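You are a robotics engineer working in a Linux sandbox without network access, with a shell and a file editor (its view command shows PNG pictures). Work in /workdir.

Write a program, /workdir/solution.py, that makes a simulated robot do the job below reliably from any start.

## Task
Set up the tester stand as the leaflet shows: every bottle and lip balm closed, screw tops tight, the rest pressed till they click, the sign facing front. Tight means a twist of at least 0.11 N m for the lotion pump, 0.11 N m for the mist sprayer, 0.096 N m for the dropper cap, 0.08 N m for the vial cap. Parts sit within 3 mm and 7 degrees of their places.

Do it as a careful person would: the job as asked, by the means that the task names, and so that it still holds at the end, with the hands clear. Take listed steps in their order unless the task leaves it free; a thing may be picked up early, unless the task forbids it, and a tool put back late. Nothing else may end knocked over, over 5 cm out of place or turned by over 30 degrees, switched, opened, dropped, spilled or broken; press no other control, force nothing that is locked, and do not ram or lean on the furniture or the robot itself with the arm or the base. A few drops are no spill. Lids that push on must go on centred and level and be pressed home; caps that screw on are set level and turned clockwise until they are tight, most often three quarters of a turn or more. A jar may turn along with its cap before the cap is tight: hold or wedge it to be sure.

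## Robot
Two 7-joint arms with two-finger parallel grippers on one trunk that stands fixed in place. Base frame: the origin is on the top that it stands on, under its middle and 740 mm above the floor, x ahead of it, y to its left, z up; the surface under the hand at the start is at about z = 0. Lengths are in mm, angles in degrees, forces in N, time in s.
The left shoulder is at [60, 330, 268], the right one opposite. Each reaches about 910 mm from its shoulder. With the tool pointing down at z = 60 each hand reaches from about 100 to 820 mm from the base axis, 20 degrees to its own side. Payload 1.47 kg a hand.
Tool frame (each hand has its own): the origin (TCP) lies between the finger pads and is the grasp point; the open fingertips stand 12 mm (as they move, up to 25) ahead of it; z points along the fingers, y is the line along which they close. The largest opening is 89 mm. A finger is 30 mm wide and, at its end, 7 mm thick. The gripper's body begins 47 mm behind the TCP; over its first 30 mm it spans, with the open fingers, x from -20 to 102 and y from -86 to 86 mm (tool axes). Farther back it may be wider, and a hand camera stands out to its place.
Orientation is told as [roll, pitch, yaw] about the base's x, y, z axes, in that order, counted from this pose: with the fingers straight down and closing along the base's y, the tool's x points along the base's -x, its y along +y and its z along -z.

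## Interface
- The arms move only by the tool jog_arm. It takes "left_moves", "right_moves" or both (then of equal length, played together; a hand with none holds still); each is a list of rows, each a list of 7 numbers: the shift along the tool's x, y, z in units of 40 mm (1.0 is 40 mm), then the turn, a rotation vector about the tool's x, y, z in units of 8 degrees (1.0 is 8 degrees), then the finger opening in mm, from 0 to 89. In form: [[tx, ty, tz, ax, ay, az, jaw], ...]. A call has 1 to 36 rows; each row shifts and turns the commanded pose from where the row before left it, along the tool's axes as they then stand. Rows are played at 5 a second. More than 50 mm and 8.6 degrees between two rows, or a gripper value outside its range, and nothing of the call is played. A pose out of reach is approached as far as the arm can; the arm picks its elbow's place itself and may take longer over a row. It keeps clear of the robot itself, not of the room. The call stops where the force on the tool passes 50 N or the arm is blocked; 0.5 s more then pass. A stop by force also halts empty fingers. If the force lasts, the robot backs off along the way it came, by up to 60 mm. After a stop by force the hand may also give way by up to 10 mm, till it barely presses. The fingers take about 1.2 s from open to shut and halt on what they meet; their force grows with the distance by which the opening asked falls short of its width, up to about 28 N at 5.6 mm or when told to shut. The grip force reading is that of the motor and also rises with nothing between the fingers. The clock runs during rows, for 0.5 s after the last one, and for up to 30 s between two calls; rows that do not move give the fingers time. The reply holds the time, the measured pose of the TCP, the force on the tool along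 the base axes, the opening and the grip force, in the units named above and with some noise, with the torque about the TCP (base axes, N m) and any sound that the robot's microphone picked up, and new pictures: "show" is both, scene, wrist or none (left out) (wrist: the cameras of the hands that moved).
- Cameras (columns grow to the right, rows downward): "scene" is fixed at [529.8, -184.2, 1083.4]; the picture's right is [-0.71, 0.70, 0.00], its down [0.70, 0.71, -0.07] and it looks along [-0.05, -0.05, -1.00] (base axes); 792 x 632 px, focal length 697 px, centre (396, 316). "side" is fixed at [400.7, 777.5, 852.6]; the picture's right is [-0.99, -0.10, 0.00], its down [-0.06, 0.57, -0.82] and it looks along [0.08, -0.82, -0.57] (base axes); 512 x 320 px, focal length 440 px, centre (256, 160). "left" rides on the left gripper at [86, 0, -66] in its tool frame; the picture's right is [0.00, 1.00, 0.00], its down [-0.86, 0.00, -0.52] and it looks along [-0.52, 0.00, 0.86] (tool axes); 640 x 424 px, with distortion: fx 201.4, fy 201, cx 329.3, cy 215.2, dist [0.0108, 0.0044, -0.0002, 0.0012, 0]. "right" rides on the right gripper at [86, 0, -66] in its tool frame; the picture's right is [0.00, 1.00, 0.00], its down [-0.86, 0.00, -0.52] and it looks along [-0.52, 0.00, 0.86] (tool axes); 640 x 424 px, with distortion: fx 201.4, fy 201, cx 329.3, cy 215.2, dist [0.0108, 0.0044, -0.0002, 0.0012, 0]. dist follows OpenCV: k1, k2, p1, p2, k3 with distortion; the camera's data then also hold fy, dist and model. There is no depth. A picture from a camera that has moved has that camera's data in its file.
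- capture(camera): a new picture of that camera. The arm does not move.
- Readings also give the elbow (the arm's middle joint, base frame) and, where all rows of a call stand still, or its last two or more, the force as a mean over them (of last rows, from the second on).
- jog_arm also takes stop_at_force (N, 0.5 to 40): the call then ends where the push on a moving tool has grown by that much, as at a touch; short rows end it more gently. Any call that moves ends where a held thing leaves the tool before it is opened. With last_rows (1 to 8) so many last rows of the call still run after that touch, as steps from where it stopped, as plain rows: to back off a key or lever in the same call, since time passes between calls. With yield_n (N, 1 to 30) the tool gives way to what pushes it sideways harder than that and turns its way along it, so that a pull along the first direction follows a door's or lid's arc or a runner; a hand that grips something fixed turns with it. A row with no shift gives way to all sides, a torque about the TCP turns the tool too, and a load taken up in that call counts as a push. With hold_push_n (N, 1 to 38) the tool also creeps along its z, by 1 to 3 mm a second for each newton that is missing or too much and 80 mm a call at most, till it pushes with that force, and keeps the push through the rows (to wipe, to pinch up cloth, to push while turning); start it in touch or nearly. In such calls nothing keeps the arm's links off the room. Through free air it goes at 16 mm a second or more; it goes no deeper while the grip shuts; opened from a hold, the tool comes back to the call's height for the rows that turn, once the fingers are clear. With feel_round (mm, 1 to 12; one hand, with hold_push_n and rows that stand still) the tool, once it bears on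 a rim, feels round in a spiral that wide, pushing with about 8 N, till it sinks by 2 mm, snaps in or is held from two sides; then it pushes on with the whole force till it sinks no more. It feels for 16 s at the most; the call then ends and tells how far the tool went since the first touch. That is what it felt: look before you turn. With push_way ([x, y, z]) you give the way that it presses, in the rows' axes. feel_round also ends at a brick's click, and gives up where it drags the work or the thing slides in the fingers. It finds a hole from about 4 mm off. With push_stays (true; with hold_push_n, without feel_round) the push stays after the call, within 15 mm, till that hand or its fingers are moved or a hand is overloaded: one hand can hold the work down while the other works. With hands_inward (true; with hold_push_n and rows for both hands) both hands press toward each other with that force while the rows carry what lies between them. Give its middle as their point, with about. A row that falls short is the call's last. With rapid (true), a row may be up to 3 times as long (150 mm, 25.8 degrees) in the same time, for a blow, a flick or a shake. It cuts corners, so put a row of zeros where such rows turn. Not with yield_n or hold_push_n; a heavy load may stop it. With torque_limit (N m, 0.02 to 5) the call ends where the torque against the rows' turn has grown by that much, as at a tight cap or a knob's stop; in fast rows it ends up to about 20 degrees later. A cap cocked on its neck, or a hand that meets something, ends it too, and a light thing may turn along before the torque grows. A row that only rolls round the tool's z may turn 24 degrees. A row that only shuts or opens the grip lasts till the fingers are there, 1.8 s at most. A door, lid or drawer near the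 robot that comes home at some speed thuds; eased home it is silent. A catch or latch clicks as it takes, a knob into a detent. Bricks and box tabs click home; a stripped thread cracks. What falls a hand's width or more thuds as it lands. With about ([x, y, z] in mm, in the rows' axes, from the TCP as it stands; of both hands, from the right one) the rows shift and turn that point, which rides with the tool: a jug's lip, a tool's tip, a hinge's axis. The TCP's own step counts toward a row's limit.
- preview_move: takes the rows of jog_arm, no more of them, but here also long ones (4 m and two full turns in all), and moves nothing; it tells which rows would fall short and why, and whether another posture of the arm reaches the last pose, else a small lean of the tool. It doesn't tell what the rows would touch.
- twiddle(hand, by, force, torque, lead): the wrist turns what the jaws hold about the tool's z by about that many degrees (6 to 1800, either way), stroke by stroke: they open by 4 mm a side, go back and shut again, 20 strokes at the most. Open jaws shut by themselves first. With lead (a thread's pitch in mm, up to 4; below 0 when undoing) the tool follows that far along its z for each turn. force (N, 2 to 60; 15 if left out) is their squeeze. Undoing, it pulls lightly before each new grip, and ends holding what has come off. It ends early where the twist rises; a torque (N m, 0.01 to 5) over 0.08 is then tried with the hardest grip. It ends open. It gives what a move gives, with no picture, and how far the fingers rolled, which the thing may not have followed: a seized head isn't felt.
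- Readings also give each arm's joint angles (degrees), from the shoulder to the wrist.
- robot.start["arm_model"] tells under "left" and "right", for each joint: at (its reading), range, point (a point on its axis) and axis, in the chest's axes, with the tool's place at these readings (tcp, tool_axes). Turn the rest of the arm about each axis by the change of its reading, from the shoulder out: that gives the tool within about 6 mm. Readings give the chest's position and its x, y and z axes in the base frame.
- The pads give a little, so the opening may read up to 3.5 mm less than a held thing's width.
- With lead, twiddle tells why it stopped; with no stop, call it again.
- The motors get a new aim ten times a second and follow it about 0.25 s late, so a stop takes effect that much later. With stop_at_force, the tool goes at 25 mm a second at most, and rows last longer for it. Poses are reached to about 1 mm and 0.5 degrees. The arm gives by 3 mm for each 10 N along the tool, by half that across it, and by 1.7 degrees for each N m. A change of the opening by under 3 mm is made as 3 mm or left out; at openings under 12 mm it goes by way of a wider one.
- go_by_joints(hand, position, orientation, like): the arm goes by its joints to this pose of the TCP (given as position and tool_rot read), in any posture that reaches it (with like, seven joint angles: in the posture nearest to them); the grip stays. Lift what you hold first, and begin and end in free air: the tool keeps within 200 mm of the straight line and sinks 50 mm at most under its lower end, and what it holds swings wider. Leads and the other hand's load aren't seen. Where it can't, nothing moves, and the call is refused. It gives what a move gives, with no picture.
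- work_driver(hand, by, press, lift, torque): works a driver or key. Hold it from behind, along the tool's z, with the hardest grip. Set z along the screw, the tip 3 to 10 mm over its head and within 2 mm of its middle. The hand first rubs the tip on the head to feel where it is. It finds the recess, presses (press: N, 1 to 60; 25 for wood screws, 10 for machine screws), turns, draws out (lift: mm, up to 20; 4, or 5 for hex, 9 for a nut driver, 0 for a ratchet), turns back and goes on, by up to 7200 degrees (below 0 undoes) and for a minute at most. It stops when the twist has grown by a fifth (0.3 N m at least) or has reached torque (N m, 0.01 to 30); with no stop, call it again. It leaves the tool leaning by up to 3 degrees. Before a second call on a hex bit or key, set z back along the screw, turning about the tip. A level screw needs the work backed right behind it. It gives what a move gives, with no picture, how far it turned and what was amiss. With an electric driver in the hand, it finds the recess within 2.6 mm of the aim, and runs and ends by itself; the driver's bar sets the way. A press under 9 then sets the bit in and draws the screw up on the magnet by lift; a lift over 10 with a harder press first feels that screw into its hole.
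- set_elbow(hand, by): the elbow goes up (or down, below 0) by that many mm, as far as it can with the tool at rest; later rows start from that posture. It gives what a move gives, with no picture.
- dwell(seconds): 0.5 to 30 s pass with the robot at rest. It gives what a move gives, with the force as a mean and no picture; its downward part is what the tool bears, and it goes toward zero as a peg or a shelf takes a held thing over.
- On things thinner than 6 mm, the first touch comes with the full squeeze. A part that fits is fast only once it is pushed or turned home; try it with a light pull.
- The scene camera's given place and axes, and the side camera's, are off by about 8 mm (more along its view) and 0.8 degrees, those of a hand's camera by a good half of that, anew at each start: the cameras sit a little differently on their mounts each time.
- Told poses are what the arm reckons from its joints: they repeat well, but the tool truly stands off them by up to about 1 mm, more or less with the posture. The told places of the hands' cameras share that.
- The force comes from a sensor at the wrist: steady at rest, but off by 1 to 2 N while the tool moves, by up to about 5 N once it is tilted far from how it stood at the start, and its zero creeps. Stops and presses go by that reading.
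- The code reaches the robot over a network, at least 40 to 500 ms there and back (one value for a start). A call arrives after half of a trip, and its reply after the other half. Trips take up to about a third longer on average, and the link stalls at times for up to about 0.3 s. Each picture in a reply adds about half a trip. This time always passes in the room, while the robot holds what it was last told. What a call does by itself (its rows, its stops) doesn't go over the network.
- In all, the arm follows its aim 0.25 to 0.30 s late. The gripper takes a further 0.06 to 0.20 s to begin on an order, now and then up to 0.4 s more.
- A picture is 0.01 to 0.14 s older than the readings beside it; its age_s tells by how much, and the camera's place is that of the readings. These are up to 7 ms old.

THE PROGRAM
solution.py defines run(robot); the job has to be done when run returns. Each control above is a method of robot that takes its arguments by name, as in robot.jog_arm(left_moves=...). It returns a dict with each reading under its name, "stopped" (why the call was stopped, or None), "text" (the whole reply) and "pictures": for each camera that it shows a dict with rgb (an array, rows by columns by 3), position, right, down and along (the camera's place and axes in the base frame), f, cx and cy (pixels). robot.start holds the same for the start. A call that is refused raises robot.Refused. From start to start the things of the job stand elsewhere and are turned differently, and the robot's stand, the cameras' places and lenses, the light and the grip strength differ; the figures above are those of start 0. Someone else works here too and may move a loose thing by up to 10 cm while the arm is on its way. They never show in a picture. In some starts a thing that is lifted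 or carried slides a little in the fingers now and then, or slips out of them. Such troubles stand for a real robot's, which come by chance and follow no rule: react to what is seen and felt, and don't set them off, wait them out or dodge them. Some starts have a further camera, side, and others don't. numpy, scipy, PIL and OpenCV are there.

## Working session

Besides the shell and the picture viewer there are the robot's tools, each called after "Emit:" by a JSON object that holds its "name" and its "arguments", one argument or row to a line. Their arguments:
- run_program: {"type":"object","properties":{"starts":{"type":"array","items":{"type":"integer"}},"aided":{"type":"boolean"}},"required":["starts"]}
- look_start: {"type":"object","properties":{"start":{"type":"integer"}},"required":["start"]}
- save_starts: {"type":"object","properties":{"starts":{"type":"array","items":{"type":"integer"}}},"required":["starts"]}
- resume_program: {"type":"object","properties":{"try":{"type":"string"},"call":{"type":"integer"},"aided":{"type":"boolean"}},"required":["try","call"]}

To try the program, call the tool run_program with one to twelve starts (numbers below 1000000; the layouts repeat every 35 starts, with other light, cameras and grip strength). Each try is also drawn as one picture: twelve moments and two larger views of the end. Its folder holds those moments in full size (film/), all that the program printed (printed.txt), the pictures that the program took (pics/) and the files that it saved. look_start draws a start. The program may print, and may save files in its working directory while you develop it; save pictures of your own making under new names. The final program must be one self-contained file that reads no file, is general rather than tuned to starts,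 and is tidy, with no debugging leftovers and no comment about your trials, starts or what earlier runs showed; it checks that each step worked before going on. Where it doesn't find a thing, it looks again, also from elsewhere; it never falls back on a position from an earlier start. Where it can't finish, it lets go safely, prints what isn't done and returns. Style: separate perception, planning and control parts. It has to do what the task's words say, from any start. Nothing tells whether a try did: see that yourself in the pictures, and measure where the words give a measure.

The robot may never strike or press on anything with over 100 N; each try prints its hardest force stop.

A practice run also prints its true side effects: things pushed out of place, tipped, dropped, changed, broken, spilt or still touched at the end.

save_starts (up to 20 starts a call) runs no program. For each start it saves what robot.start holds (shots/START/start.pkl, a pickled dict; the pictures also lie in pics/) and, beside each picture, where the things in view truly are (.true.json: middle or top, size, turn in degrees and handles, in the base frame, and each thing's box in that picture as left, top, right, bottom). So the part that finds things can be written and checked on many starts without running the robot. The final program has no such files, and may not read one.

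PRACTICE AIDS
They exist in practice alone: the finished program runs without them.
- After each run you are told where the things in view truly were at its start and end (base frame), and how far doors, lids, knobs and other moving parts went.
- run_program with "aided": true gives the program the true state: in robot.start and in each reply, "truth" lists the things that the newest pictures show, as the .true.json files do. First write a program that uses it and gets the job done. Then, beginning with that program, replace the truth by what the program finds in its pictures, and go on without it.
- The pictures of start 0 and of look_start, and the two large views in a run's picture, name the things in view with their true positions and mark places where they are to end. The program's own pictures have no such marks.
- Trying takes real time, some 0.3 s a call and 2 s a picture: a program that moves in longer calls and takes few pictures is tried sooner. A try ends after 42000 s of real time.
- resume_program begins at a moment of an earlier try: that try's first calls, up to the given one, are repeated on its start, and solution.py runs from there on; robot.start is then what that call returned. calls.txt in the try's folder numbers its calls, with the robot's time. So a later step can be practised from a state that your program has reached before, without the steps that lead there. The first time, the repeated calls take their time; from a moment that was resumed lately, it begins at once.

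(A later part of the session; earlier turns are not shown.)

```bash
cd /workdir/dev; cat src/e_planning.py
```

```text
from d4_judge import *
# ======================================================================================================================
# PLANNING: free space
# ======================================================================================================================


class Room:
    """Height maps of all that a hand or an arm must stay clear of, grown by several margins."""

    CELL, CORNER, SHAPE = 2.0, np.array([-420.0, -1080.0]), (760, 1080)
    MARGINS = (1.5, 3.0, 5.0, 8.0, 12.0)
    FINGER_COST = np.array([np.inf, 9.0, 4.0, 1.0, 0.3, 0.0])        # by the number of margins that are kept
    BODY_COST = np.array([np.inf, np.inf, 12.0, 4.0, 1.0, 0.0])
    COARSE, ARM_MARGINS = 4, (62.0, 76.0, 95.0)
    ARM_COST = np.array([np.inf, 6.0, 1.5, 0.0])
    NOTHING = -200.0

    def __init__(self, world, parts, others, blanket=NOTHING, handled=""):
        """parts: (name, pose) of the things to keep clear of; others: balls of the arm that stands still;
        blanket: a height to keep above everywhere; handled: a part that the open fingers may come close to."""
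        self.world, self.others = world, others
        furniture, ground = self.furniture(world)
        heights = np.maximum(furniture, np.float32(blanket))
        for name, pose in parts:
            self.paint(heights, carry(pose, KINDS[name].skin(1.6, 3.0 * (name == handled))))
        coarse = cv2.dilate(heights, np.ones((self.COARSE,) * 2), anchor=(0, 0))[::self.COARSE, ::self.COARSE]
        coarse = np.maximum(coarse, MAT_TOP)
        self.arm_maps = [self.grown(coarse, margin, self.CELL * self.COARSE).ravel() for margin in self.ARM_MARGINS]
        for side in (-1, 1):
            self.paint(heights, lathe([(330, 66)], 1.6) + SHOULDER * [1, side, 0])
        self.maps = [np.maximum(self.grown(heights, margin, self.CELL), ground).ravel() for margin in self.MARGINS]

    _furniture = {}

    @classmethod
    def furniture(cls, world):
        """The heights of what stands fixed, and those down to which a finger may come on the mat and on the bench."""
        key = np.round(world.stand, 1).tobytes(), np.asarray(world.leaflet, float).tobytes()
        if key not in cls._furniture:
            cells = cls.CORNER + cls.CELL * (np.indices(cls.SHAPE, np.float32).transpose(1, 2, 0) + 0.5)
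            heights = np.full(cls.SHAPE, cls.NOTHING, np.float32)
            heights[(cells - world.stand[:2, 3]) @ world.stand[:2, 1] > WALL] = 2000
            for radius, top in TRUNK:
                heights[np.linalg.norm(cells, axis=2) < radius] = top
            ends = (-STAND_HALF_LENGTH, STAND_HALF_LENGTH)
            cls.paint(heights, carry(world.stand, sheet(*ends, -STAND_HALF_DEPTH, STAND_STEP, LOW_TOP, 1.4)))
            cls.paint(heights, carry(world.stand, sheet(*ends, STAND_STEP, STAND_HALF_DEPTH, HIGH_TOP, 1.4)))
            for x, y, radius, _, top in POSTS:
                cls.paint(heights, carry(world.stand, lathe([(top, radius)], 1.4) + [x, y, 0]))
            board = sheet(-LEAFLET_WIDTH / 2 - 5, LEAFLET_WIDTH / 2 + 5, -5, LEAFLET_HEIGHT + 60, 8, 1.4)
            board = board @ turn(0, LEAFLET_SLOPE).T
            board[:, 2] = np.minimum(board[:, 2], LEAFLET_HEIGHT * np.sin(np.radians(LEAFLET_SLOPE)) + 10)
            if world.leaflet is not None:
                cls.paint(heights, carry(world.leaflet, board))
            on_mat = outside((cells - world.stand[:2, 3]) @ world.stand[:2, :2], MAT) < 2
            cls._furniture = {key: (heights, np.float32(world.stand[2, 3] + MAT_TOP * on_mat + 0.5))}
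        return cls._furniture[key]

    @classmethod
    def cells(cls, points, coarse=1):
        rows, columns = cls.SHAPE[0] // coarse, cls.SHAPE[1] // coarse
        i = ((points[..., 0] - np.float32(cls.CORNER[0])) / (cls.CELL * coarse)).astype(np.int32).clip(0, rows - 1)
        j = ((points[..., 1] - np.float32(cls.CORNER[1])) / (cls.CELL * coarse)).astype(np.int32).clip(0, columns - 1)
        return i * columns + j

    @classmethod
    def paint(cls, heights, points):
        np.maximum.at(heights.ravel(), cls.cells(points), points[:, 2].astype(np.float32))

    @staticmethod
    def grown(heights, margin, cell):
        layers = []
        for across, above in ((1.0, 0.55), (0.75, 1.0)):
            radius = across * margin / cell
            grid = np.arange(-int(radius + 0.3), int(radius + 0.3) + 1)
            disc = (np.hypot(*np.meshgrid(grid, grid)) <= radius + 0.3).astype(np.uint8)
            layers.append(cv2.dilate(heights, disc) + np.float32(above * margin))
        return np.maximum(*layers)

    def kept(self, points, maps, coarse=1):
        """For each set of points, how many of the margins all of them keep."""
        cells, heights = self.cells(points, coarse), points[..., 2]
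        count, doubtful = np.full(len(points), len(maps)), np.arange(len(points))
        for layer in maps[::-1]:
            doubtful = doubtful[(heights[doubtful] < layer[cells[doubtful]]).any(1)]
            count[doubtful] -= 1
        return count

    def top_near(self, point):
        """The height of the highest thing within a hand's width of a point."""
        return self.arm_maps[0][self.cells(point, self.COARSE)] - self.ARM_MARGINS[0]

    def hand_cost(self, poses, opening):
        """How tight the hand stands at each of these poses; infinite where it would touch."""
        fingers, body = hand_points(opening)
        poses = poses.astype(np.float32)
        cost = self.FINGER_COST[self.kept(carry(poses, fingers), self.maps)]
        free = np.flatnonzero(np.isfinite(cost))
        points = carry(poses[free], body)
        cost[free] += self.BODY_COST[self.kept(points, self.maps)]
        cost[free[points[..., 2].min(1, initial=np.inf) < self.world.stand[2, 3] + MAT_TOP + 7]] = np.inf
        return cost

    def arm_cost(self, arm, joints):
        """How awkward each posture is; infinite where the arm would touch the room, itself or the other arm."""
        balls, slack = arm.balls(joints).astype(np.float32), arm.slack(joints)
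        elbow, wrist, hand = arm.ELBOW_BALL, arm.WRIST_BALL, arm.HAND_BALL
        cost = self.ARM_COST[self.kept(balls[:, 1:hand], self.arm_maps, self.COARSE)]
        cost += 0.25 * beyond(slack, 15, np.inf) + 0.15 * beyond(joints[:, 3], 50, 150)
        cost += 0.05 * beyond(joints[:, 4], -90, 90) + 0.08 * beyond(joints[:, 5], 5, 110)
        cost += 0.01 * beyond(balls[:, wrist, 2] - balls[:, elbow, 2], -np.inf, 0)
        cost += 0.02 * beyond(balls[:, elbow, 2], 420, np.inf)
        sine, cosine = np.sin(np.radians(joints)), np.cos(np.radians(joints))
        cost += 10 * beyond(np.hypot(sine[:, [1, 5]], cosine[:, [2, 4]]), 0.5, np.inf).sum(1)     # near a singular posture
        own = np.minimum(nearest(balls[:, hand:], balls[:, :wrist]), nearest(balls[:, wrist:], balls[:, :elbow]))
        folded = (joints[:, 3] < 32) | (joints[:, 3] > 165) | (joints[:, 5] > 128) | (own < 132)
        cost[(slack < 4) | folded | (nearest(balls, self.others[None]) < 145)] = np.inf
        for posture in arm.refused:
            cost[np.abs(joints - posture).max(1) < 8] = np.inf
        return cost

    def clears(self, poses, load):
        """For each pose, whether a load (points in the tool frame) stays above everything."""
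        return self.kept(carry(poses.astype(np.float32), load), self.maps) > 1

    def roomy(self, poses, opening, load):
        """For each pose, whether the hand and its load (points in the tool frame) are well clear of everything."""
        points = carry(poses.astype(np.float32), np.vstack([*hand_points(opening), load]))
        floor = np.maximum(self.maps[-1][self.cells(points)], self.world.stand[2, 3] + MAT_TOP + 12)
        return (points[..., 2] > floor).all(1)

    def passable(self, arm, joints, opening, load, ends):
        """Whether arm, hand and load are well clear in all these postures; near the two ends, just clear will do."""
        if not np.isfinite(self.arm_cost(arm, joints)).all():
            return False
        poses = arm.tool(joints)
        tight = poses[~self.roomy(poses, opening, load)]
        near = np.linalg.norm(tight[:, None, :3, 3] - ends, axis=2).min(1) < 50
        return near.all() and np.isfinite(self.hand_cost(tight, opening)).all() and self.clears(tight, load).all()


# ======================================================================================================================
# PLANNING: ways through free air
# ======================================================================================================================

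NO_LOAD = np.zeros((0, 3))


def swing_samples(arm, start, end, spacing):
    """Postures along a swing of the joints, so many that the hand moves by about spacing mm between two."""
    marks = arm.balls(np.linspace(start, end, 13))[:, arm.WRIST_BALL:]
    return np.linspace(start, end, int(12 * np.linalg.norm(np.diff(marks, axis=0), axis=2).max() / spacing) + 2)


def legs(arm, start, end):
    """Splits a swing of the joints so that the tool stays near the straight line in each leg."""
    path = arm.tool(np.linspace(start, end, 30))[:, :3, 3]
    strays = gap_to_segment(path, path[0], path[-1] + 1e-3).max()
    sinks = min(path[0, 2], path[-1, 2]) - path[:, 2].min()
    if strays < 150 and sinks < 30:
        return [end]
    middle = (start + end) / 2
    return legs(arm, start, middle) + legs(arm, middle, end)


def route(arm, room, start, end, opening, load=NO_LOAD):
    """Postures to swing through, from start to end, or None where no way is found."""
    ends = arm.tool(np.array([start, end]))[:, :3, 3]

    def passable(joints):
        return room.passable(arm, joints, opening, load, ends)

    cramped = not passable(start[None])

    def free(a, b):
        samples = swing_samples(arm, a, b, 12)
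        samples = samples[min(4 if cramped and a is start else 1, len(samples) - 1):]
        return passable(samples[::-7]) and passable(samples)

    def walk(stations):
        return [q for a, b in zip(stations, stations[1:]) for q in legs(arm, a, b)]

    if free(start, end):
        return walk([start, end])
    rng = np.random.default_rng(0)
    from_start, to_end = [], []
    for spread in np.linspace(8, 60, 300):
        via = start + rng.uniform(0, 1) * (end - start) + rng.normal(0, spread, 7)
        if not passable(via[None]):
            continue
        first, last = free(start, via), free(via, end)
        if first and last:
            return walk([start, via, end])
        pairs = [(via, b) for b in to_end[-4:]] if first else [(a, via) for a in from_start[-4:]] if last else []
        for a, b in pairs:
            if free(a, b):
                return walk([start, a, b, end])
        (from_start if first else to_end if last else []).append(via)
    return None


def way_up(arm, room, start, opening, load):
    """How far the tool should go straight up to be well clear of everything, as far as the arm can follow."""
    pose, rise = arm.tool(start), 0.0
    while rise < 300 and not room.roomy(shifted(pose, UP * rise)[None], opening, load)[0]:
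        track, kept = arm.follow(start[None], shifted(pose, UP * (rise + 15))[None])
        start = track[0, -1]
        if not kept[0] or arm.slack(start) < 2:
            break
        rise += 15
    return rise


@dataclass
class Stroke:
    """A working pose, and the pose straight above from which the hand comes down to it."""

    low: np.ndarray
    high: np.ndarray
    joints: np.ndarray                           # the posture at the high pose
    opening: float
    cost: float


def travel_cost(joints, start):
    change = np.abs(joints - start)
    return 0.012 * change[..., :4].max(-1) + 0.006 * change[..., 4:].max(-1)


def stroke_to(arm, room, low, opening, start, load=NO_LOAD, turn_by=0.0):
    """The best way down to a pose, or None. With turn_by, the tool must also be able to turn that far there."""
    joints = arm.postures(low)
    cost = room.arm_cost(arm, joints) + travel_cost(joints, start) if len(joints) else np.zeros(0)
    best = np.argsort(cost)[:14]
    joints = joints[best[np.isfinite(cost[best])]]
    if not len(joints):
        return None
    points = carry(low, np.vstack([hand_points(opening)[0], load]))
    rises = max(room.top_near(low[:3, 3]) + 22 - points[:, 2].min(), 50) + np.arange(0, 61, 20)
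    rise = rises[room.roomy(shifted(low, UP * rises[:, None]), opening, load).argmax()]
    high = shifted(low, UP * rise)
    track, kept = arm.follow(joints, between(low, high, int(rise / 30) + 1))
    tried = np.concatenate([joints[:, None], track], 1)
    if turn_by:
        more, also = arm.follow(joints, low @ upright(np.zeros(3), steps(0, turn_by, 10)[1:]))
        tried, kept = np.concatenate([tried, more], 1), kept & also
    cost = room.arm_cost(arm, tried.reshape(-1, 7)).reshape(len(joints), -1).max(1) + travel_cost(track[:, -1], start)
    cost[~kept] = np.inf
    best = cost.argmin()
    return Stroke(low, high, track[best, -1], opening, cost[best]) if np.isfinite(cost[best]) else None


def plan_view(arm, room, start, opening, points, sight, distance, screens):
    """The best posture from which the hand's camera sees the points, from about that direction and distance."""
    heading, tilt, far = (a.ravel() for a in np.meshgrid(np.arange(0.0, 360, 15), CAMERA_TILT + np.arange(-36, 50, 12),
                                                         distance * np.array([1, 1.12, 1.3, 1.5, 1.8, 2.2])))
    axes = tool_axes(heading, tilt)
    sights = axes @ turn(1, -CAMERA_TILT)[:, 2]
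    eyes = points.mean(0) - far[:, None] * sights
    poses = make_pose(axes, eyes - axes @ CAMERA_PLACE)
    costs = 0.08 * angle_between(sights, sight) + 0.035 * (far - distance)
    clear = np.flatnonzero(room.roomy(poses, opening, NO_LOAD))
    best, limit = None, np.inf
    for i in clear[np.argsort(costs[clear])]:
        if costs[i] > limit - 0.7:
            break
        extra = costs[i] + 10 * screens.hide(eyes[i], points).mean()
        joints = arm.postures(poses[i]) if extra < limit - 0.7 else []
        if len(joints):
            cost = room.arm_cost(arm, joints) + travel_cost(joints, start) + extra
            if cost.min() < limit:
                best, limit = joints[cost.argmin()], cost.min()
    return best


def plan_rest(arm, room, start, places):
    """The best posture with the hand pointing about down at one of the places."""
    poses = [make_pose(tool_axes(heading, 10.0), place) for place in places for heading in np.arange(0.0, 360, 45)]
    joints = np.vstack([np.zeros((0, 7))] + [arm.postures(pose) for pose in poses])
    cost = room.arm_cost(arm, joints) + travel_cost(joints, start)
    return joints[cost.argmin()] if np.isfinite(cost).any() else None


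def plan_peeks(arm, room, start, hover, opening, load, points, screens_at):
    """Two poses near hover, the farther one first, from which the hand's camera sees the points past its load."""
    forward, options = unit(hover[:3, 0] * [1, 1, 0]), []
    for height, ahead in ((h, a) for h in (3, 18, 35, 60) for a in (0, -18, 18, -36, 36)):
        pose = shifted(hover, UP * height + forward * ahead)
        if np.isfinite(room.hand_cost(pose[None], opening)[0]) and room.clears(pose[None], load)[0]:
            eye = carry(pose, CAMERA_PLACE)
            hidden = screens_at(pose).hide(eye, points).mean()
            options.append((6 * hidden + 0.015 * np.linalg.norm(eye - points.mean(0)), pose, eye - points.mean(0)))
    pairs = [(a[0] + b[0] + 0.2 * max(20 - angle_between(a[2], b[2]), 0), a[1], b[1])
             for a in options for b in options if np.linalg.norm(a[2]) >= np.linalg.norm(b[2])]
    for _, *poses in sorted(pairs, key=lambda pair: pair[0])[:30]:
        way = np.vstack([between(a, b, 3) for a, b in zip([arm.tool(start), *poses], poses)])
        track, kept = arm.follow(start[None], way)
        if kept[0] and np.isfinite(room.arm_cost(arm, track[0])).all():
            return poses
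    return [hover]


# ======================================================================================================================
# PLANNING: grips
# ======================================================================================================================

TILT_RANGE = (-60.0, 100.0)
GAPS = ((9.0, 0.0), (6.0, 0.5), (4.0, 2.0))      # room between each open finger and the part, and its cost


@dataclass
class Transfer:
    """How one hand takes a part and sets it down."""

    hold: np.ndarray                             # the part's pose in the tool frame
    pick: Stroke
    place: Stroke
    cost: float


def holding(lean, foot):
    """A part's pose in the tool frame; lean is the tool's tilt while the part is upright."""
    return make_pose(tool_axes(0.0, lean).swapaxes(-1, -2), foot)


@lru_cache(maxsize=None)
def grip_table(kind):
    """All grips on a part's band: lean, the foot's place in the tool frame, and a cost for a short or skewed hold."""
    lean, across, behind = (a.ravel() for a in np.meshgrid(np.arange(-175.0, 181, 5), np.arange(-15.0, 16, 1.5),
                                                           np.arange(-3.0, 30, 1.5)))
    tip, axis = fingertip(kind.width), holding(lean, np.zeros(3))[:, :3, 2]
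    foot = np.c_[across, 0 * across, tip - behind] - axis * kind.middle
    levels = steps(*kind.band, 1.0)
    line = foot[:, None] + axis[:, None] * levels[:, None]
    inside = np.minimum(PAD_HALF_WIDTH - np.abs(line[..., 0]), np.minimum(tip - line[..., 2],
                                                                          line[..., 2] - tip + PAD_LENGTH))
    contact = np.clip(inside / 4, 0, 1).sum(1) / min(len(levels), 18)
    cost = 12 * np.clip(1 - contact, 0, 1) ** 1.5 + 0.04 * np.abs(across) + 0.02 * np.abs(behind - 12)
    good = contact > 0.3
    return lean[good], foot[good], cost[good]


def ways_to_face(kind, pose):
    """The headings from which level jaws can close on a part, each with how far the part leans that way."""
    slant = angle_between(pose[:3, 2], UP)
    if kind.length:
        return azimuth(pose[:3, 0]) + np.array([0.0, 180.0]), np.zeros(2)
    if slant < 8 or slant > 172:
        return np.arange(0.0, 360, 10), np.full(36, 180.0 * (slant > 90))
    return azimuth(pose[:3, 2]) + np.array([0.0, 180.0]), np.array([slant, -slant])


def tool_at(kind, pose, lean, foot, heading, slant):
    """The tool pose that holds a part, which is at pose, with the given grip."""
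    axes = tool_axes(heading, lean - slant)
    middle = kind.middle
    in_tool = foot + holding(lean, foot)[..., :3, 2] * middle
    return make_pose(axes, carry(pose, UP * middle) - (axes @ in_tool[..., None])[..., 0])


def pad_bottom(poses, opening):
    """The height of the finger pads' lowest point."""
    x, z = PAD_HALF_WIDTH - PAD_CORNER, fingertip(opening) - PAD_CORNER
    corners = [(x, 0, z), (-x, 0, z), (x, 0, z - 36), (-x, 0, z - 36)]
    return carry(poses, corners)[..., 2].min(-1) - PAD_CORNER


def usable_grips(kind, stations):
    """The few best grips for each lean that keep the fingers above the given heights at each (pose, height)."""
    lean, foot, cost = grip_table(kind)
    for pose, lowest in stations:
        fits = np.full(len(lean), np.inf)
        for slant in set(ways_to_face(kind, pose)[1]):
            tilt = wrap(lean - slant)
            spare = pad_bottom(tool_at(kind, pose, lean, foot, 0.0, slant), kind.width) - lowest
            able = (tilt >= TILT_RANGE[0]) & (tilt <= TILT_RANGE[1]) & (spare >= 0)
            fits = np.where(able, np.minimum(fits, 0.02 * np.abs(tilt) + 0.5 * np.clip(2 - spare, 0, 2)), fits)
        lean, foot, cost = (a[np.isfinite(fits)] for a in (lean, foot, cost + fits))
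    chosen = []
    for value in np.unique(lean):
        left = np.flatnonzero(lean == value)
        for _ in range(3):
            if len(left):
                chosen.append(left[cost[left].argmin()])
                left = left[np.linalg.norm(foot[left] - foot[chosen[-1]], axis=1) > 5]
    return [(lean[i], foot[i], cost[i]) for i in sorted(chosen, key=lambda i: cost[i])]


def hand_options(room, kind, pose, lean, foot):
    """(cost, tool pose, opening) for each free way to have this grip on a part at pose, the best first."""
    heading, slant = ways_to_face(kind, pose)
    tilt = wrap(lean - slant)
    able = (tilt >= TILT_RANGE[0]) & (tilt <= TILT_RANGE[1])
    poses = tool_at(kind, pose, lean, foot, heading[able], slant[able])
    openings = [round(kind.width + 2 * gap) for gap, _ in GAPS]
    cost = np.array([room.hand_cost(poses, opening) + extra for opening, (_, extra) in zip(openings, GAPS)])
    options = [(cost[g, i], poses[i], openings[g]) for i, g in enumerate(cost.argmin(0)) if np.isfinite(cost[g, i])]
    return sorted(options, key=lambda option: option[0])


def best_stroke(arm, room, options, start, limit=np.inf, **more):
    """The cheapest stroke to one of the options, if it costs less than limit."""
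    best = None
    for cost, pose, opening in options:
        if cost >= limit - 0.3:
            break
        stroke = stroke_to(arm, room, pose, opening, start, **more)
        if stroke and stroke.cost + cost < limit:
            best = replace(stroke, cost=stroke.cost + cost)
            limit = best.cost
    return best


def floor_at(world, kind, pose):
    """How low the fingers may come beside a loose part."""
    return world.ground(carry(pose, UP * kind.middle)) + 1.2


def faces_alike(kind, pose, target):
    return not kind.length or pose[:3, 0] @ target[:3, 0] > 0


def plan_transfer(arm, room, kind, start, source, target, lowest):
    """The best way to take a part from source to target, where the fingers may come down to the height lowest."""
    best = None
    for lean, foot, cost in usable_grips(kind, [(source, floor_at(room.world, kind, source)), (target, lowest)]):
        limit = (best.cost - 1.0 if best else np.inf) - cost
        if limit < 2:
            break
        picks = hand_options(room, kind, source, lean, foot)
        places = hand_options(room, kind, target, lean, foot) if picks and picks[0][0] < limit else []
        load = carry(holding(lean, foot), kind.skin(8))
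        pick = places and best_stroke(arm, room, picks, start, limit - places[0][0], load=load)
        if pick:
            hold = np.linalg.inv(pick.low) @ source
            facing = [option for option in places if faces_alike(kind, option[1] @ hold, target)]
            place = best_stroke(arm, room, facing, pick.joints, limit - pick.cost, load=load)
            if place:
                best = Transfer(hold, pick, place, cost + pick.cost + place.cost)
    return best


def plan_placing(arm, room, kind, start, hold, target, lowest):
    """The best way down to a target with a part that is already held."""
    lean = np.degrees(np.arctan2(hold[0, 2], -hold[2, 2]))
    options = [(cost, pose, opening) for cost, pose, opening in hand_options(room, kind, target, lean, hold[:3, 3])
               if pad_bottom(pose, kind.width) > lowest and faces_alike(kind, pose @ hold, target)]
    return best_stroke(arm, room, options, start, load=carry(hold, kind.skin(8)))


def resting_place(world, name):
    """Where a part comes to rest when it is set in place, before it is screwed or pressed home."""
    return shifted(world.home(name), UP * KINDS[name].travel)


def entry_depth(kind):
    """How far a part goes down from where its foot is level with the top of what takes it, till it rests."""
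    if kind.on:
        return KINDS[kind.on].home[2] + KINDS[kind.on].height - kind.home[2] - kind.travel
    return (HIGH_TOP if kind.home[1] > STAND_STEP else LOW_TOP) - kind.home[2]


def engagement(kind):
    """The last part of that way, on which a close fit is needed."""
    return min(entry_depth(kind) - next((z for z, radius in kind.profile if radius > 4.7), 0), 12.0)


def plan_setting(arm, room, name, start, source):
    target = resting_place(room.world, name)
    return plan_transfer(arm, room, KINDS[name], start, source, target, target[2, 3] + KINDS[name].reach)


def tool_for(low, hold, target, keep_heading):
    """The tool pose nearest to low that brings a held part to target."""
    if keep_heading:
        return target @ np.linalg.inv(hold)
    axis = (low @ hold)[:3, 2]
    swing = unit(np.cross(axis, target[:3, 2])) * np.radians(angle_between(axis, target[:3, 2]))
    axes = Rotation.from_rotvec(swing).as_matrix() @ low[:3, :3]
    return make_pose(axes, target[:3, 3] - axes @ hold[:3, 3])


# ======================================================================================================================
# PLANNING: screwing, pressing, and moving parts to where they can be taken
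# ======================================================================================================================


def pointing_down(fingertips, opening):
    """Tool poses, one for each 10 degrees of heading clockwise, that put the fingertips at a point."""
    return make_pose(tool_axes(np.arange(0.0, -360, -10), 0.0), fingertips + UP * fingertip(opening))


def plan_turning(arm, room, kind, pose, start):
    """A stroke down to a screw top, and the angle by which the hand is free to turn it in one go."""
    opening = round(kind.width + 9)
    poses = pointing_down(carry(pose, UP * max(kind.band[0] + 3, kind.band[1] - 18)), kind.width)
    cost = room.hand_cost(shifted(poses, -UP * min(kind.travel, 2.0)), opening)
    for arc in (180, 120, 90, 60, 40):
        worst = np.max([np.roll(cost, -k) for k in range(arc // 10 + 1)], 0)
        options = [(worst[i], poses[i], opening) for i in np.argsort(worst) if worst[i] < (9 if arc > 60 else 30)]
        stroke = best_stroke(arm, room, options, start, turn_by=arc)
        if stroke:
            return stroke, arc
    raise Trouble(f"there is no room to turn the {kind.name}")


def plan_pressing(arm, room, kind, pose, start):
    """A stroke that ends with the shut fingertips on a part's top."""
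    poses = pointing_down(carry(pose, UP * kind.height), 0)
    cost = room.hand_cost(shifted(poses, -UP * kind.travel), 0)
    stroke = best_stroke(arm, room, [(cost[i], poses[i], 0) for i in np.argsort(cost) if np.isfinite(cost[i])], start)
    if not stroke:
        raise Trouble(f"there is no room to press the {kind.name}")
    return stroke


def free_spots(world, name, near):
    """Points on the mat with room around them, the roomiest and nearest first."""
    spots = carry(world.stand, sheet(MAT[0] + 30, MAT[1] - 30, MAT[2] + 30, MAT[3] - 30, MAT_TOP, 15))
    stand = sheet(-STAND_HALF_LENGTH, STAND_HALF_LENGTH, -STAND_HALF_DEPTH, STAND_HALF_DEPTH, 0, 12)
    posts = [ring(radius, 0, 6) + [x, y, 0] for x, y, radius, *_ in POSTS]
    things = np.vstack([carry(world.stand, np.vstack([stand, *posts])),
                        *[carry(pose, KINDS[other].skin(12)) for other, pose in world.others(name)]])
    room = np.linalg.norm(spots[:, None, :2] - things[:, :2], axis=2).min(1)
    merit = np.minimum(room, 70) - 0.04 * np.linalg.norm(spots - near, axis=1)
    chosen = []
    for i in np.argsort(-merit):
        if room[i] > 30 and all(np.linalg.norm(spots[i] - other) > 60 for other in chosen):
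            chosen.append(spots[i])
    return chosen, things


def ways_to_leave(world, name, spot, things):
    """Poses in which a part can be left at a spot: upright if it can stand, or lying clear of other things."""
    kind, radius = KINDS[name], max(r for _, r in KINDS[name].profile)
    poses = [upright(spot)] if kind.profile[0][1] > 8 else []
    for axis in direction(azimuth(world.stand[:3, 0]) + np.arange(0.0, 360, 45)):
        pose = along(spot + UP * radius - axis * kind.middle, axis)
        skin = carry(pose, kind.skin(12))
        if nearest(skin[:, :2], things[:, :2]) > 15 and world.ground(skin).min() > spot[2] - 1:
            poses.append(pose)
    return poses


def best_leaving(world, name, near, plan, cost_onward):
    """The best plan(pose) that leaves a part at a free spot on the mat, and that pose; None if there is none.

    cost_onward(pose) gives the cost of going on from there; it is counted in the plan's cost.
    """
    best, limit = None, np.inf
    spots, things = free_spots(world, name, near)
    for spot in spots[:7]:
        for pose in ways_to_leave(world, name, spot, things):
            found = plan(pose)
            cost = found.cost + cost_onward(pose) if found and found.cost < limit - 4 else np.inf
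            if cost < limit:
                best, limit = (replace(found, cost=cost), pose), cost
        if limit < 22:
            break
    return best
```

```bash
cd /workdir/dev; cat src/f_control.py src/g_scout.py
```

```text
from e_planning import *
# ======================================================================================================================
# CONTROL: one hand
# ======================================================================================================================


class Hand:
    """Commands for one arm and its gripper, their latest readings, and what the fingers hold."""

    ROW_SHIFT, ROW_TURN, MOST_ROWS = 40.0, 8.0, 36
    GIVE = np.array([0.25, 0.25, 0.62])          # mm by which the arm gives for each newton
    SPLAY = 0.35                                 # mm that a pushing tool strays outward for each mm that it gives

    def __init__(self, robot, side):
        self.robot, self.side, self.arm = robot, side, Arm(side)
        self.reading = {**robot.start, "stopped": None}
        self.jaw = min(self.width, WIDEST)
        self.lens = np.zeros(len(LENS_SPREAD))
        self.held, self.hold = None, None        # a part's kind, and its pose in the tool frame
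        self.strain = np.zeros(3)                # how far the commanded pose has been pushed past the true one
        self.rise_to = None                      # the height of free air, while the hand is down among things
        self.clicks = 0

    def read(self, name):
        return np.array(self.reading[f"{self.side}_{name}"], float)

    @property
    def pose(self):
        axes = Rotation.from_euler("xyz", self.read("tool_rot"), degrees=True).as_matrix() @ tool_axes(180.0, 0.0)
        return make_pose(axes, self.read("position"))

    @property
    def height(self):
        return self.read("position")[2]

    @property
    def joints(self):
        return self.read("joint angles")

    @property
    def force(self):
        return self.read("contact_force")

    @property
    def width(self):
        return float(self.read("grip_width"))

    @property
    def opening(self):
        return round(self.width)

    @property
    def stopped(self):
        return self.reading["stopped"]

    @property
    def load(self):
        return carry(self.hold, self.held.skin(8)) if self.held else NO_LOAD

    def grips(self, kind):
        return -3.6 < self.width - kind.width < 1.5 and "left the tool" not in (self.stopped or "")

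    def play(self, poses, jaw=None, rest=0, **options):
        """Jogs through the poses, one row each, and then rests for some rows."""
        self.jaw = self.jaw if jaw is None else float(np.clip(jaw, 0, WIDEST))
        rows, last = [], self.pose
        for pose in poses:
            step = np.linalg.inv(last) @ pose
            swing = Rotation.from_matrix(step[:3, :3]).as_rotvec(degrees=True)
            rows.append([*(step[:3, 3] / self.ROW_SHIFT).tolist(), *(swing / self.ROW_TURN).tolist(), self.jaw])
            last = pose
        rows += [[0.0] * 6 + [self.jaw]] * rest
        self.reading = self.robot.jog_arm(**{f"{self.side}_moves": rows}, **options)
        heard = self.reading["text"].partition("heard:")[2].partition("\n")[0]
        self.clicks += "snap" in heard or "click" in heard
        if self.stopped:
            self.strain = np.zeros(3)

    def move(self, pose, jaw=None, pace=30.0, rest=0, **options):
        """Goes straight to a pose, at most pace mm a row."""
        distance, angle = apart(self.pose, pose)
        count = min(int(max(distance / pace, angle / self.ROW_TURN)) + 1, self.MOST_ROWS - rest)
        self.play(between(self.pose, pose, count), jaw, rest, **options)

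    def glide(self, pose, **options):
        """Goes straight to a pose through what should be free air."""
        self.move(pose, **options)
        if self.stopped or apart(self.pose, pose)[0] > 4:
            raise Trouble(f"the {self.side} hand did not get where it was sent ({self.stopped or 'it fell short'})")

    def feel_down(self, pose, pace=0.7, force=3.0):
        """Creeps straight down to a pose till it touches something. Returns by how much it stayed above the pose."""
        drop = self.height - pose[2, 3]
        count = int(np.clip(drop / pace, 1, self.MOST_ROWS))
        self.play(shifted(pose, UP * np.linspace(drop, 0, count + 1)[1:, None]), stop_at_force=force)
        return self.height - pose[2, 3]

    def feel_round(self, radius):
        """Slides what it holds about on the rim that it bears on, till that sinks in or is held from two sides."""
        self.play([], rest=3, hold_push_n=7.0, feel_round=radius, push_way=(-UP @ self.pose[:3, :3]).tolist())

    def roll(self, by, lead=0.0, pace=8.0, **options):
        """Turns the tool about its own axis, following a thread with that lead. Returns how far it turned."""
        start, angles = self.pose, steps(0, by, max(pace, abs(by) / self.MOST_ROWS + 0.01))[1:]
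        self.play(start @ upright(UP * lead * angles[:, None] / 360, angles), **options)
        return by / 2 + wrap(azimuth(start[:3, :3].T @ self.pose[:3, 0]) - by / 2)

    def bear_down(self, force, tare):
        """Corrects the push, so that it is straight down and of that force; tare is the force read with no push."""
        shift = (self.force - tare - UP * force) * self.GIVE
        shift += self.SPLAY * shift[2] * unit((self.pose[:3, 3] - self.arm.shoulder) * [1, 1, 0])
        self.strain = self.strain + shift
        self.move(shifted(self.pose, shift), pace=3.0, rest=3)

    def ease_off(self):
        if self.strain.any():
            strain, self.strain = self.strain, np.zeros(3)
            self.move(shifted(self.pose, -strain), pace=10.0, rest=1)

    def set_jaw(self, opening):
        if abs(opening - self.jaw) >= 3:
            self.play([], opening, rest=1)

    def rise(self):
        """Goes straight up into free air."""
        self.ease_off()
        if self.rise_to is not None and self.rise_to > self.height + 2:
            self.move(shifted(self.pose, UP * (self.rise_to - self.height)))
        self.rise_to = None

    def swing_to(self, joints):
        """Swings the joints to a posture; in two halves, if the robot refuses the whole. Returns whether it got there."""
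        pose = self.arm.tool(joints)
        angles = roll_pitch_yaw(pose[:3, :3] @ tool_axes(180.0, 0.0).T)
        try:
            self.reading = self.robot.go_by_joints(hand=self.side, position=pose[:3, 3].tolist(),
                                                   orientation=angles.tolist(), like=joints.tolist())
        except self.robot.Refused:
            if np.abs(joints - self.joints).max() > 20:
                return self.swing_to((self.joints + joints) / 2) and self.swing_to(joints)
            self.arm.refused.append(joints)
            return False
        if self.stopped:
            raise Trouble(f"the {self.side} arm was stopped on its way ({self.stopped})")
        return True

    def swing(self, postures):
        return all(map(self.swing_to, postures))


# ======================================================================================================================
# CONTROL: both arms in free air
# ======================================================================================================================


class Rig:
    """The two hands and the world that they move in. One hand works while the other is parked."""

    PARKING = {"left": ((560, -380, 250), (600, -300, 300)), "right": ((-40, 130, 300), (-120, 100, 320))}

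    def __init__(self, robot):
        self.robot, self.world = robot, None
        self.hands = self.left, self.right = Hand(robot, "left"), Hand(robot, "right")
        self.parked = set()

    def other(self, hand):
        return self.left if hand is self.right else self.right

    def room(self, hand, without=(), extra=(), **more):
        other = self.other(hand)
        return Room(self.world, [*self.world.others(*without), *extra], other.arm.balls(other.joints), **more)

    def as_view(self, camera, picture):
        """A picture that was taken just now, with the parts of the robot that hide things in it."""
        screens = Screens()
        for hand in self.hands:
            screens += arm_screens(hand.arm, hand.joints, with_hand=hand.side != camera)
            if hand.held:
                screens += part_screens(hand.held, hand.pose @ hand.hold, -1.0)
        for hand in self.hands:
            if hand.side == camera:
                return View(picture, hand.lens, screens + hand_screens(hand.pose, hand.width), hand.pose, hand.width)
        return View(picture, np.zeros(len(LENS_SPREAD)), screens)

    def view(self, camera):
        return self.as_view(camera, self.robot.capture(camera=camera)["pictures"][camera])

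    def travel(self, hand, joints, room=None):
        """Swings an arm to a posture, around all that is in the way."""
        hand.rise()
        self.parked.discard(hand.side)
        room = room or self.room(hand)
        rise = way_up(hand.arm, room, hand.joints, hand.opening, hand.load)
        if rise:
            hand.move(shifted(hand.pose, UP * rise))
        for _ in range(3):
            way = route(hand.arm, room, hand.joints, joints, hand.opening, hand.load)
            if way is None:
                break
            if hand.swing(way):
                return
        raise Trouble(f"the {hand.side} arm finds no free way")

    def approach(self, hand, stroke):
        """Brings a hand to the top of a stroke."""
        if not hand.held:
            hand.rise()
            hand.set_jaw(stroke.opening)
        self.travel(hand, stroke.joints)
        hand.rise_to = stroke.high[2, 3]

    def park(self, hand):
        if hand.side not in self.parked:
            hand.rise()
            room = self.room(hand)
            joints = plan_rest(hand.arm, room, hand.joints, carry(self.world.stand, self.PARKING[hand.side]))
            if joints is None:
                raise Trouble(f"there is no room to park the {hand.side} arm")
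            self.travel(hand, joints, room)
            self.parked.add(hand.side)
from f_control import *
# ======================================================================================================================
# CONTROL: looking for things
# ======================================================================================================================


class Scout:
    """Moves the hands' cameras about to keep the world up to date."""

    ROUNDS = ({"left": ((210, -50), (330, -60), (350, 110)),
               "right": ((-320, -20), (-170, -20), (-20, -40), (120, 0), (240, 60))},
              {"left": ((420, 10), (290, 150), (270, -130)),
               "right": ((-390, 90), (-250, -130), (-230, 110), (-60, -140), (90, -140), (170, 130))})
    OVER_PARTS, OVER_LEAFLET, LOOKING_JAW = 120.0, 280.0, 56.0

    def __init__(self, rig):
        self.rig, self.looks = rig, dict.fromkeys(KINDS, 0)

    @property
    def world(self):
        return self.rig.world

    def look_at(self, hand, points, sights, distance, room, screens=Screens()):
        """Views of the points from about these directions; those that cannot be had are left out."""
        views = []
        hand.rise()
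        hand.set_jaw(max(hand.jaw, self.LOOKING_JAW))
        for sight in sights:
            joints = plan_view(hand.arm, room, hand.joints, hand.opening, points, sight, distance, screens)
            try:
                if joints is not None:
                    self.rig.travel(hand, joints, room)
                    views.append(self.rig.view(hand.side))
            except Trouble as trouble:
                print(f"A view is left out: {trouble}.")
        return views

    def look_down(self, hand, spots):
        """Views from well above spots on the bench."""
        room = self.rig.room(hand, blanket=self.OVER_LEAFLET if self.world.leaflet is None else self.OVER_PARTS)
        return [view for spot in spots for view in self.look_at(hand, spot[None], [-UP], 250.0, room)]

    def look_round(self, spots):
        """Views of the whole bench."""
        views = []
        for hand in self.rig.hands:
            if hand is self.rig.right or self.world.parts:
                self.rig.park(self.rig.other(hand))
            views += self.look_down(hand, carry(self.world.stand, [(x, y, MAT_TOP) for x, y in spots[hand.side]]))
        return views

    def first_glance(self):
        """Finds the stand roughly in the first pictures, or else in new ones from higher up."""
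        rig = self.rig
        views = [rig.as_view(camera, picture) for camera, picture in rig.robot.start["pictures"].items()]
        for _ in range(3):
            stand = spot_stand(views)
            if stand is not None:
                return World(stand, find_leaflet(views, stand))
            for hand in rig.hands:
                hand.glide(shifted(hand.pose, UP * 50))
            views = [rig.view(camera) for camera in ("scene", "left", "right")]
        raise Trouble("the stand is not to be seen")

    def survey(self):
        """Finds the stand, the leaflet and the parts, and calibrates the hands' cameras on the stand's edges."""
        rig, views = self.rig, []
        world, lenses = self.first_glance(), [hand.lens for hand in rig.hands]
        rig.world = world
        for spots in self.ROUNDS:
            views += self.look_round(spots)
            world.stand, share = fit_stand_afresh(views, world.stand, world_screens(world), lenses)
            print("CALIBRATE", f"{share:.2f}", world.stand[:3, 3], *[lens.round(2).tolist() for lens in lenses])  # DEBUG
            leaflet = find_leaflet(views, world.stand)
            world.leaflet = world.leaflet if leaflet is None else leaflet
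            self.find(views, [name for name in KINDS if name not in world.parts])
            print("SURVEY", world.missing, {n: carry(np.linalg.inv(world.stand), world.middle(n)).round().tolist() + [round(azimuth(p[:3, 2])) * int(is_lying(p)), round(angle_between(p[:3, 2], UP))] for n, p in world.parts.items()})  # DEBUG
            if share > 0.5 and leaflet is not None and not world.missing:
                break
        if share < 0.4 or world.leaflet is None:
            raise Trouble("the stand and the leaflet cannot be measured")
        room = rig.room(rig.right, blanket=self.OVER_PARTS if world.missing else Room.NOTHING)
        for across, heading, elevation in ((60, 150, -50), (60, 60, -70), (-60, 10, -50), (-40, -90, -60)):
            point = carry(world.stand, [(across, 0, HIGH_TOP)])
            views += self.look_at(rig.right, point, [world.stand[:3, :3] @ direction(heading, elevation)], 150.0, room)
        world.stand, share = fit_stand(views, world.stand, world_screens(world), (3, 3, 0.3, 0.5), (3, 2, 1.5, 1.5), lenses)
        print("CALIBRATE", f"{share:.2f}", world.stand[:3, 3], *[lens.round(2).tolist() for lens in lenses])  # DEBUG

    def find(self, views, wanted, centre=None, radius=np.inf):
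        """Updates the world from the views, searching them afresh for the wanted parts."""
        world = self.world
        if not views:
            return
        if "sign" in wanted:
            known = [world.parts["sign"]] if "sign" in world.parts else []
            poses = (sign_pose(views, world, pose) for pose in [*known, find_sign(views, world.stand)] if pose is not None)
            pose = next((pose for pose in poses if pose is not None), None)
            world.missing = world.missing - {"sign"} if pose is not None else world.missing | {"sign"}
            world.parts.update({} if pose is None else {"sign": pose})
        take_stock(views, world, [name for name in wanted if name != "sign"], centre, radius)

    def look_closely(self, hand, name):
        """Views of a loose part from two sides, of a lying one towards its ends; of a small grey one from a third side.

        Each time that a part is looked at anew, the sides are turned on a little.
        """
        world, kind = self.world, KINDS[name]
        pose, middle = world.parts[name], world.middle(name)
        across = pose[:3, 2] if is_lying(pose) else np.cross(UP, middle - hand.arm.shoulder)
        first = azimuth(pose[:3, 1] if kind.length else across) + (0, 25, -25)[self.looks[name] % 3]
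        sides = (0, 90, 180) if kind.height < 35 and kind.paints[0][1] in GREYS else (0, 180)
        self.looks[name] += 1
        distance = 150.0 if kind.height < 35 or is_lying(pose) else 200.0
        return self.look_at(hand, carry(pose, kind.skin(12)), direction(first + np.array(sides), -55.0), distance,
                            self.rig.room(hand), world_screens(world, name))

    def search(self, names):
        """Looks for missing parts: first around where they were, then all over the bench."""
        world, hand = self.world, self.rig.right
        for name in names:
            if name in world.missing and name in world.parts:
                centre = world.middle(name) * [1, 1, 0]
                self.rig.park(self.rig.left)
                self.find(self.look_down(hand, centre + ring(70, MAT_TOP, 3)), [name], centre, 160)
        for spots in self.ROUNDS:
            if world.missing & set(names):
                self.find(self.look_round(spots), list(world.missing))

    def locate(self, hand, name):
        """Makes sure where a loose part is and how it lies."""
        for _ in range(3):
            self.search([name])
            if name in self.world.missing:
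                break
            self.rig.park(self.rig.other(hand))
            before = self.world.middle(name)
            self.find(self.look_closely(hand, name), [name], before, 60)
            print("LOCATE", name, self.world.missing, carry(np.linalg.inv(self.world.stand), self.world.middle(name)), self.world.middle(name) - before, f"h{azimuth(self.world.parts[name][:3, 2]):.0f} t{angle_between(self.world.parts[name][:3, 2], UP):.0f}")  # DEBUG
            if name not in self.world.missing and np.linalg.norm(self.world.middle(name) - before) < 30:
                return
        raise Trouble(f"the {name} is not to be found")
```

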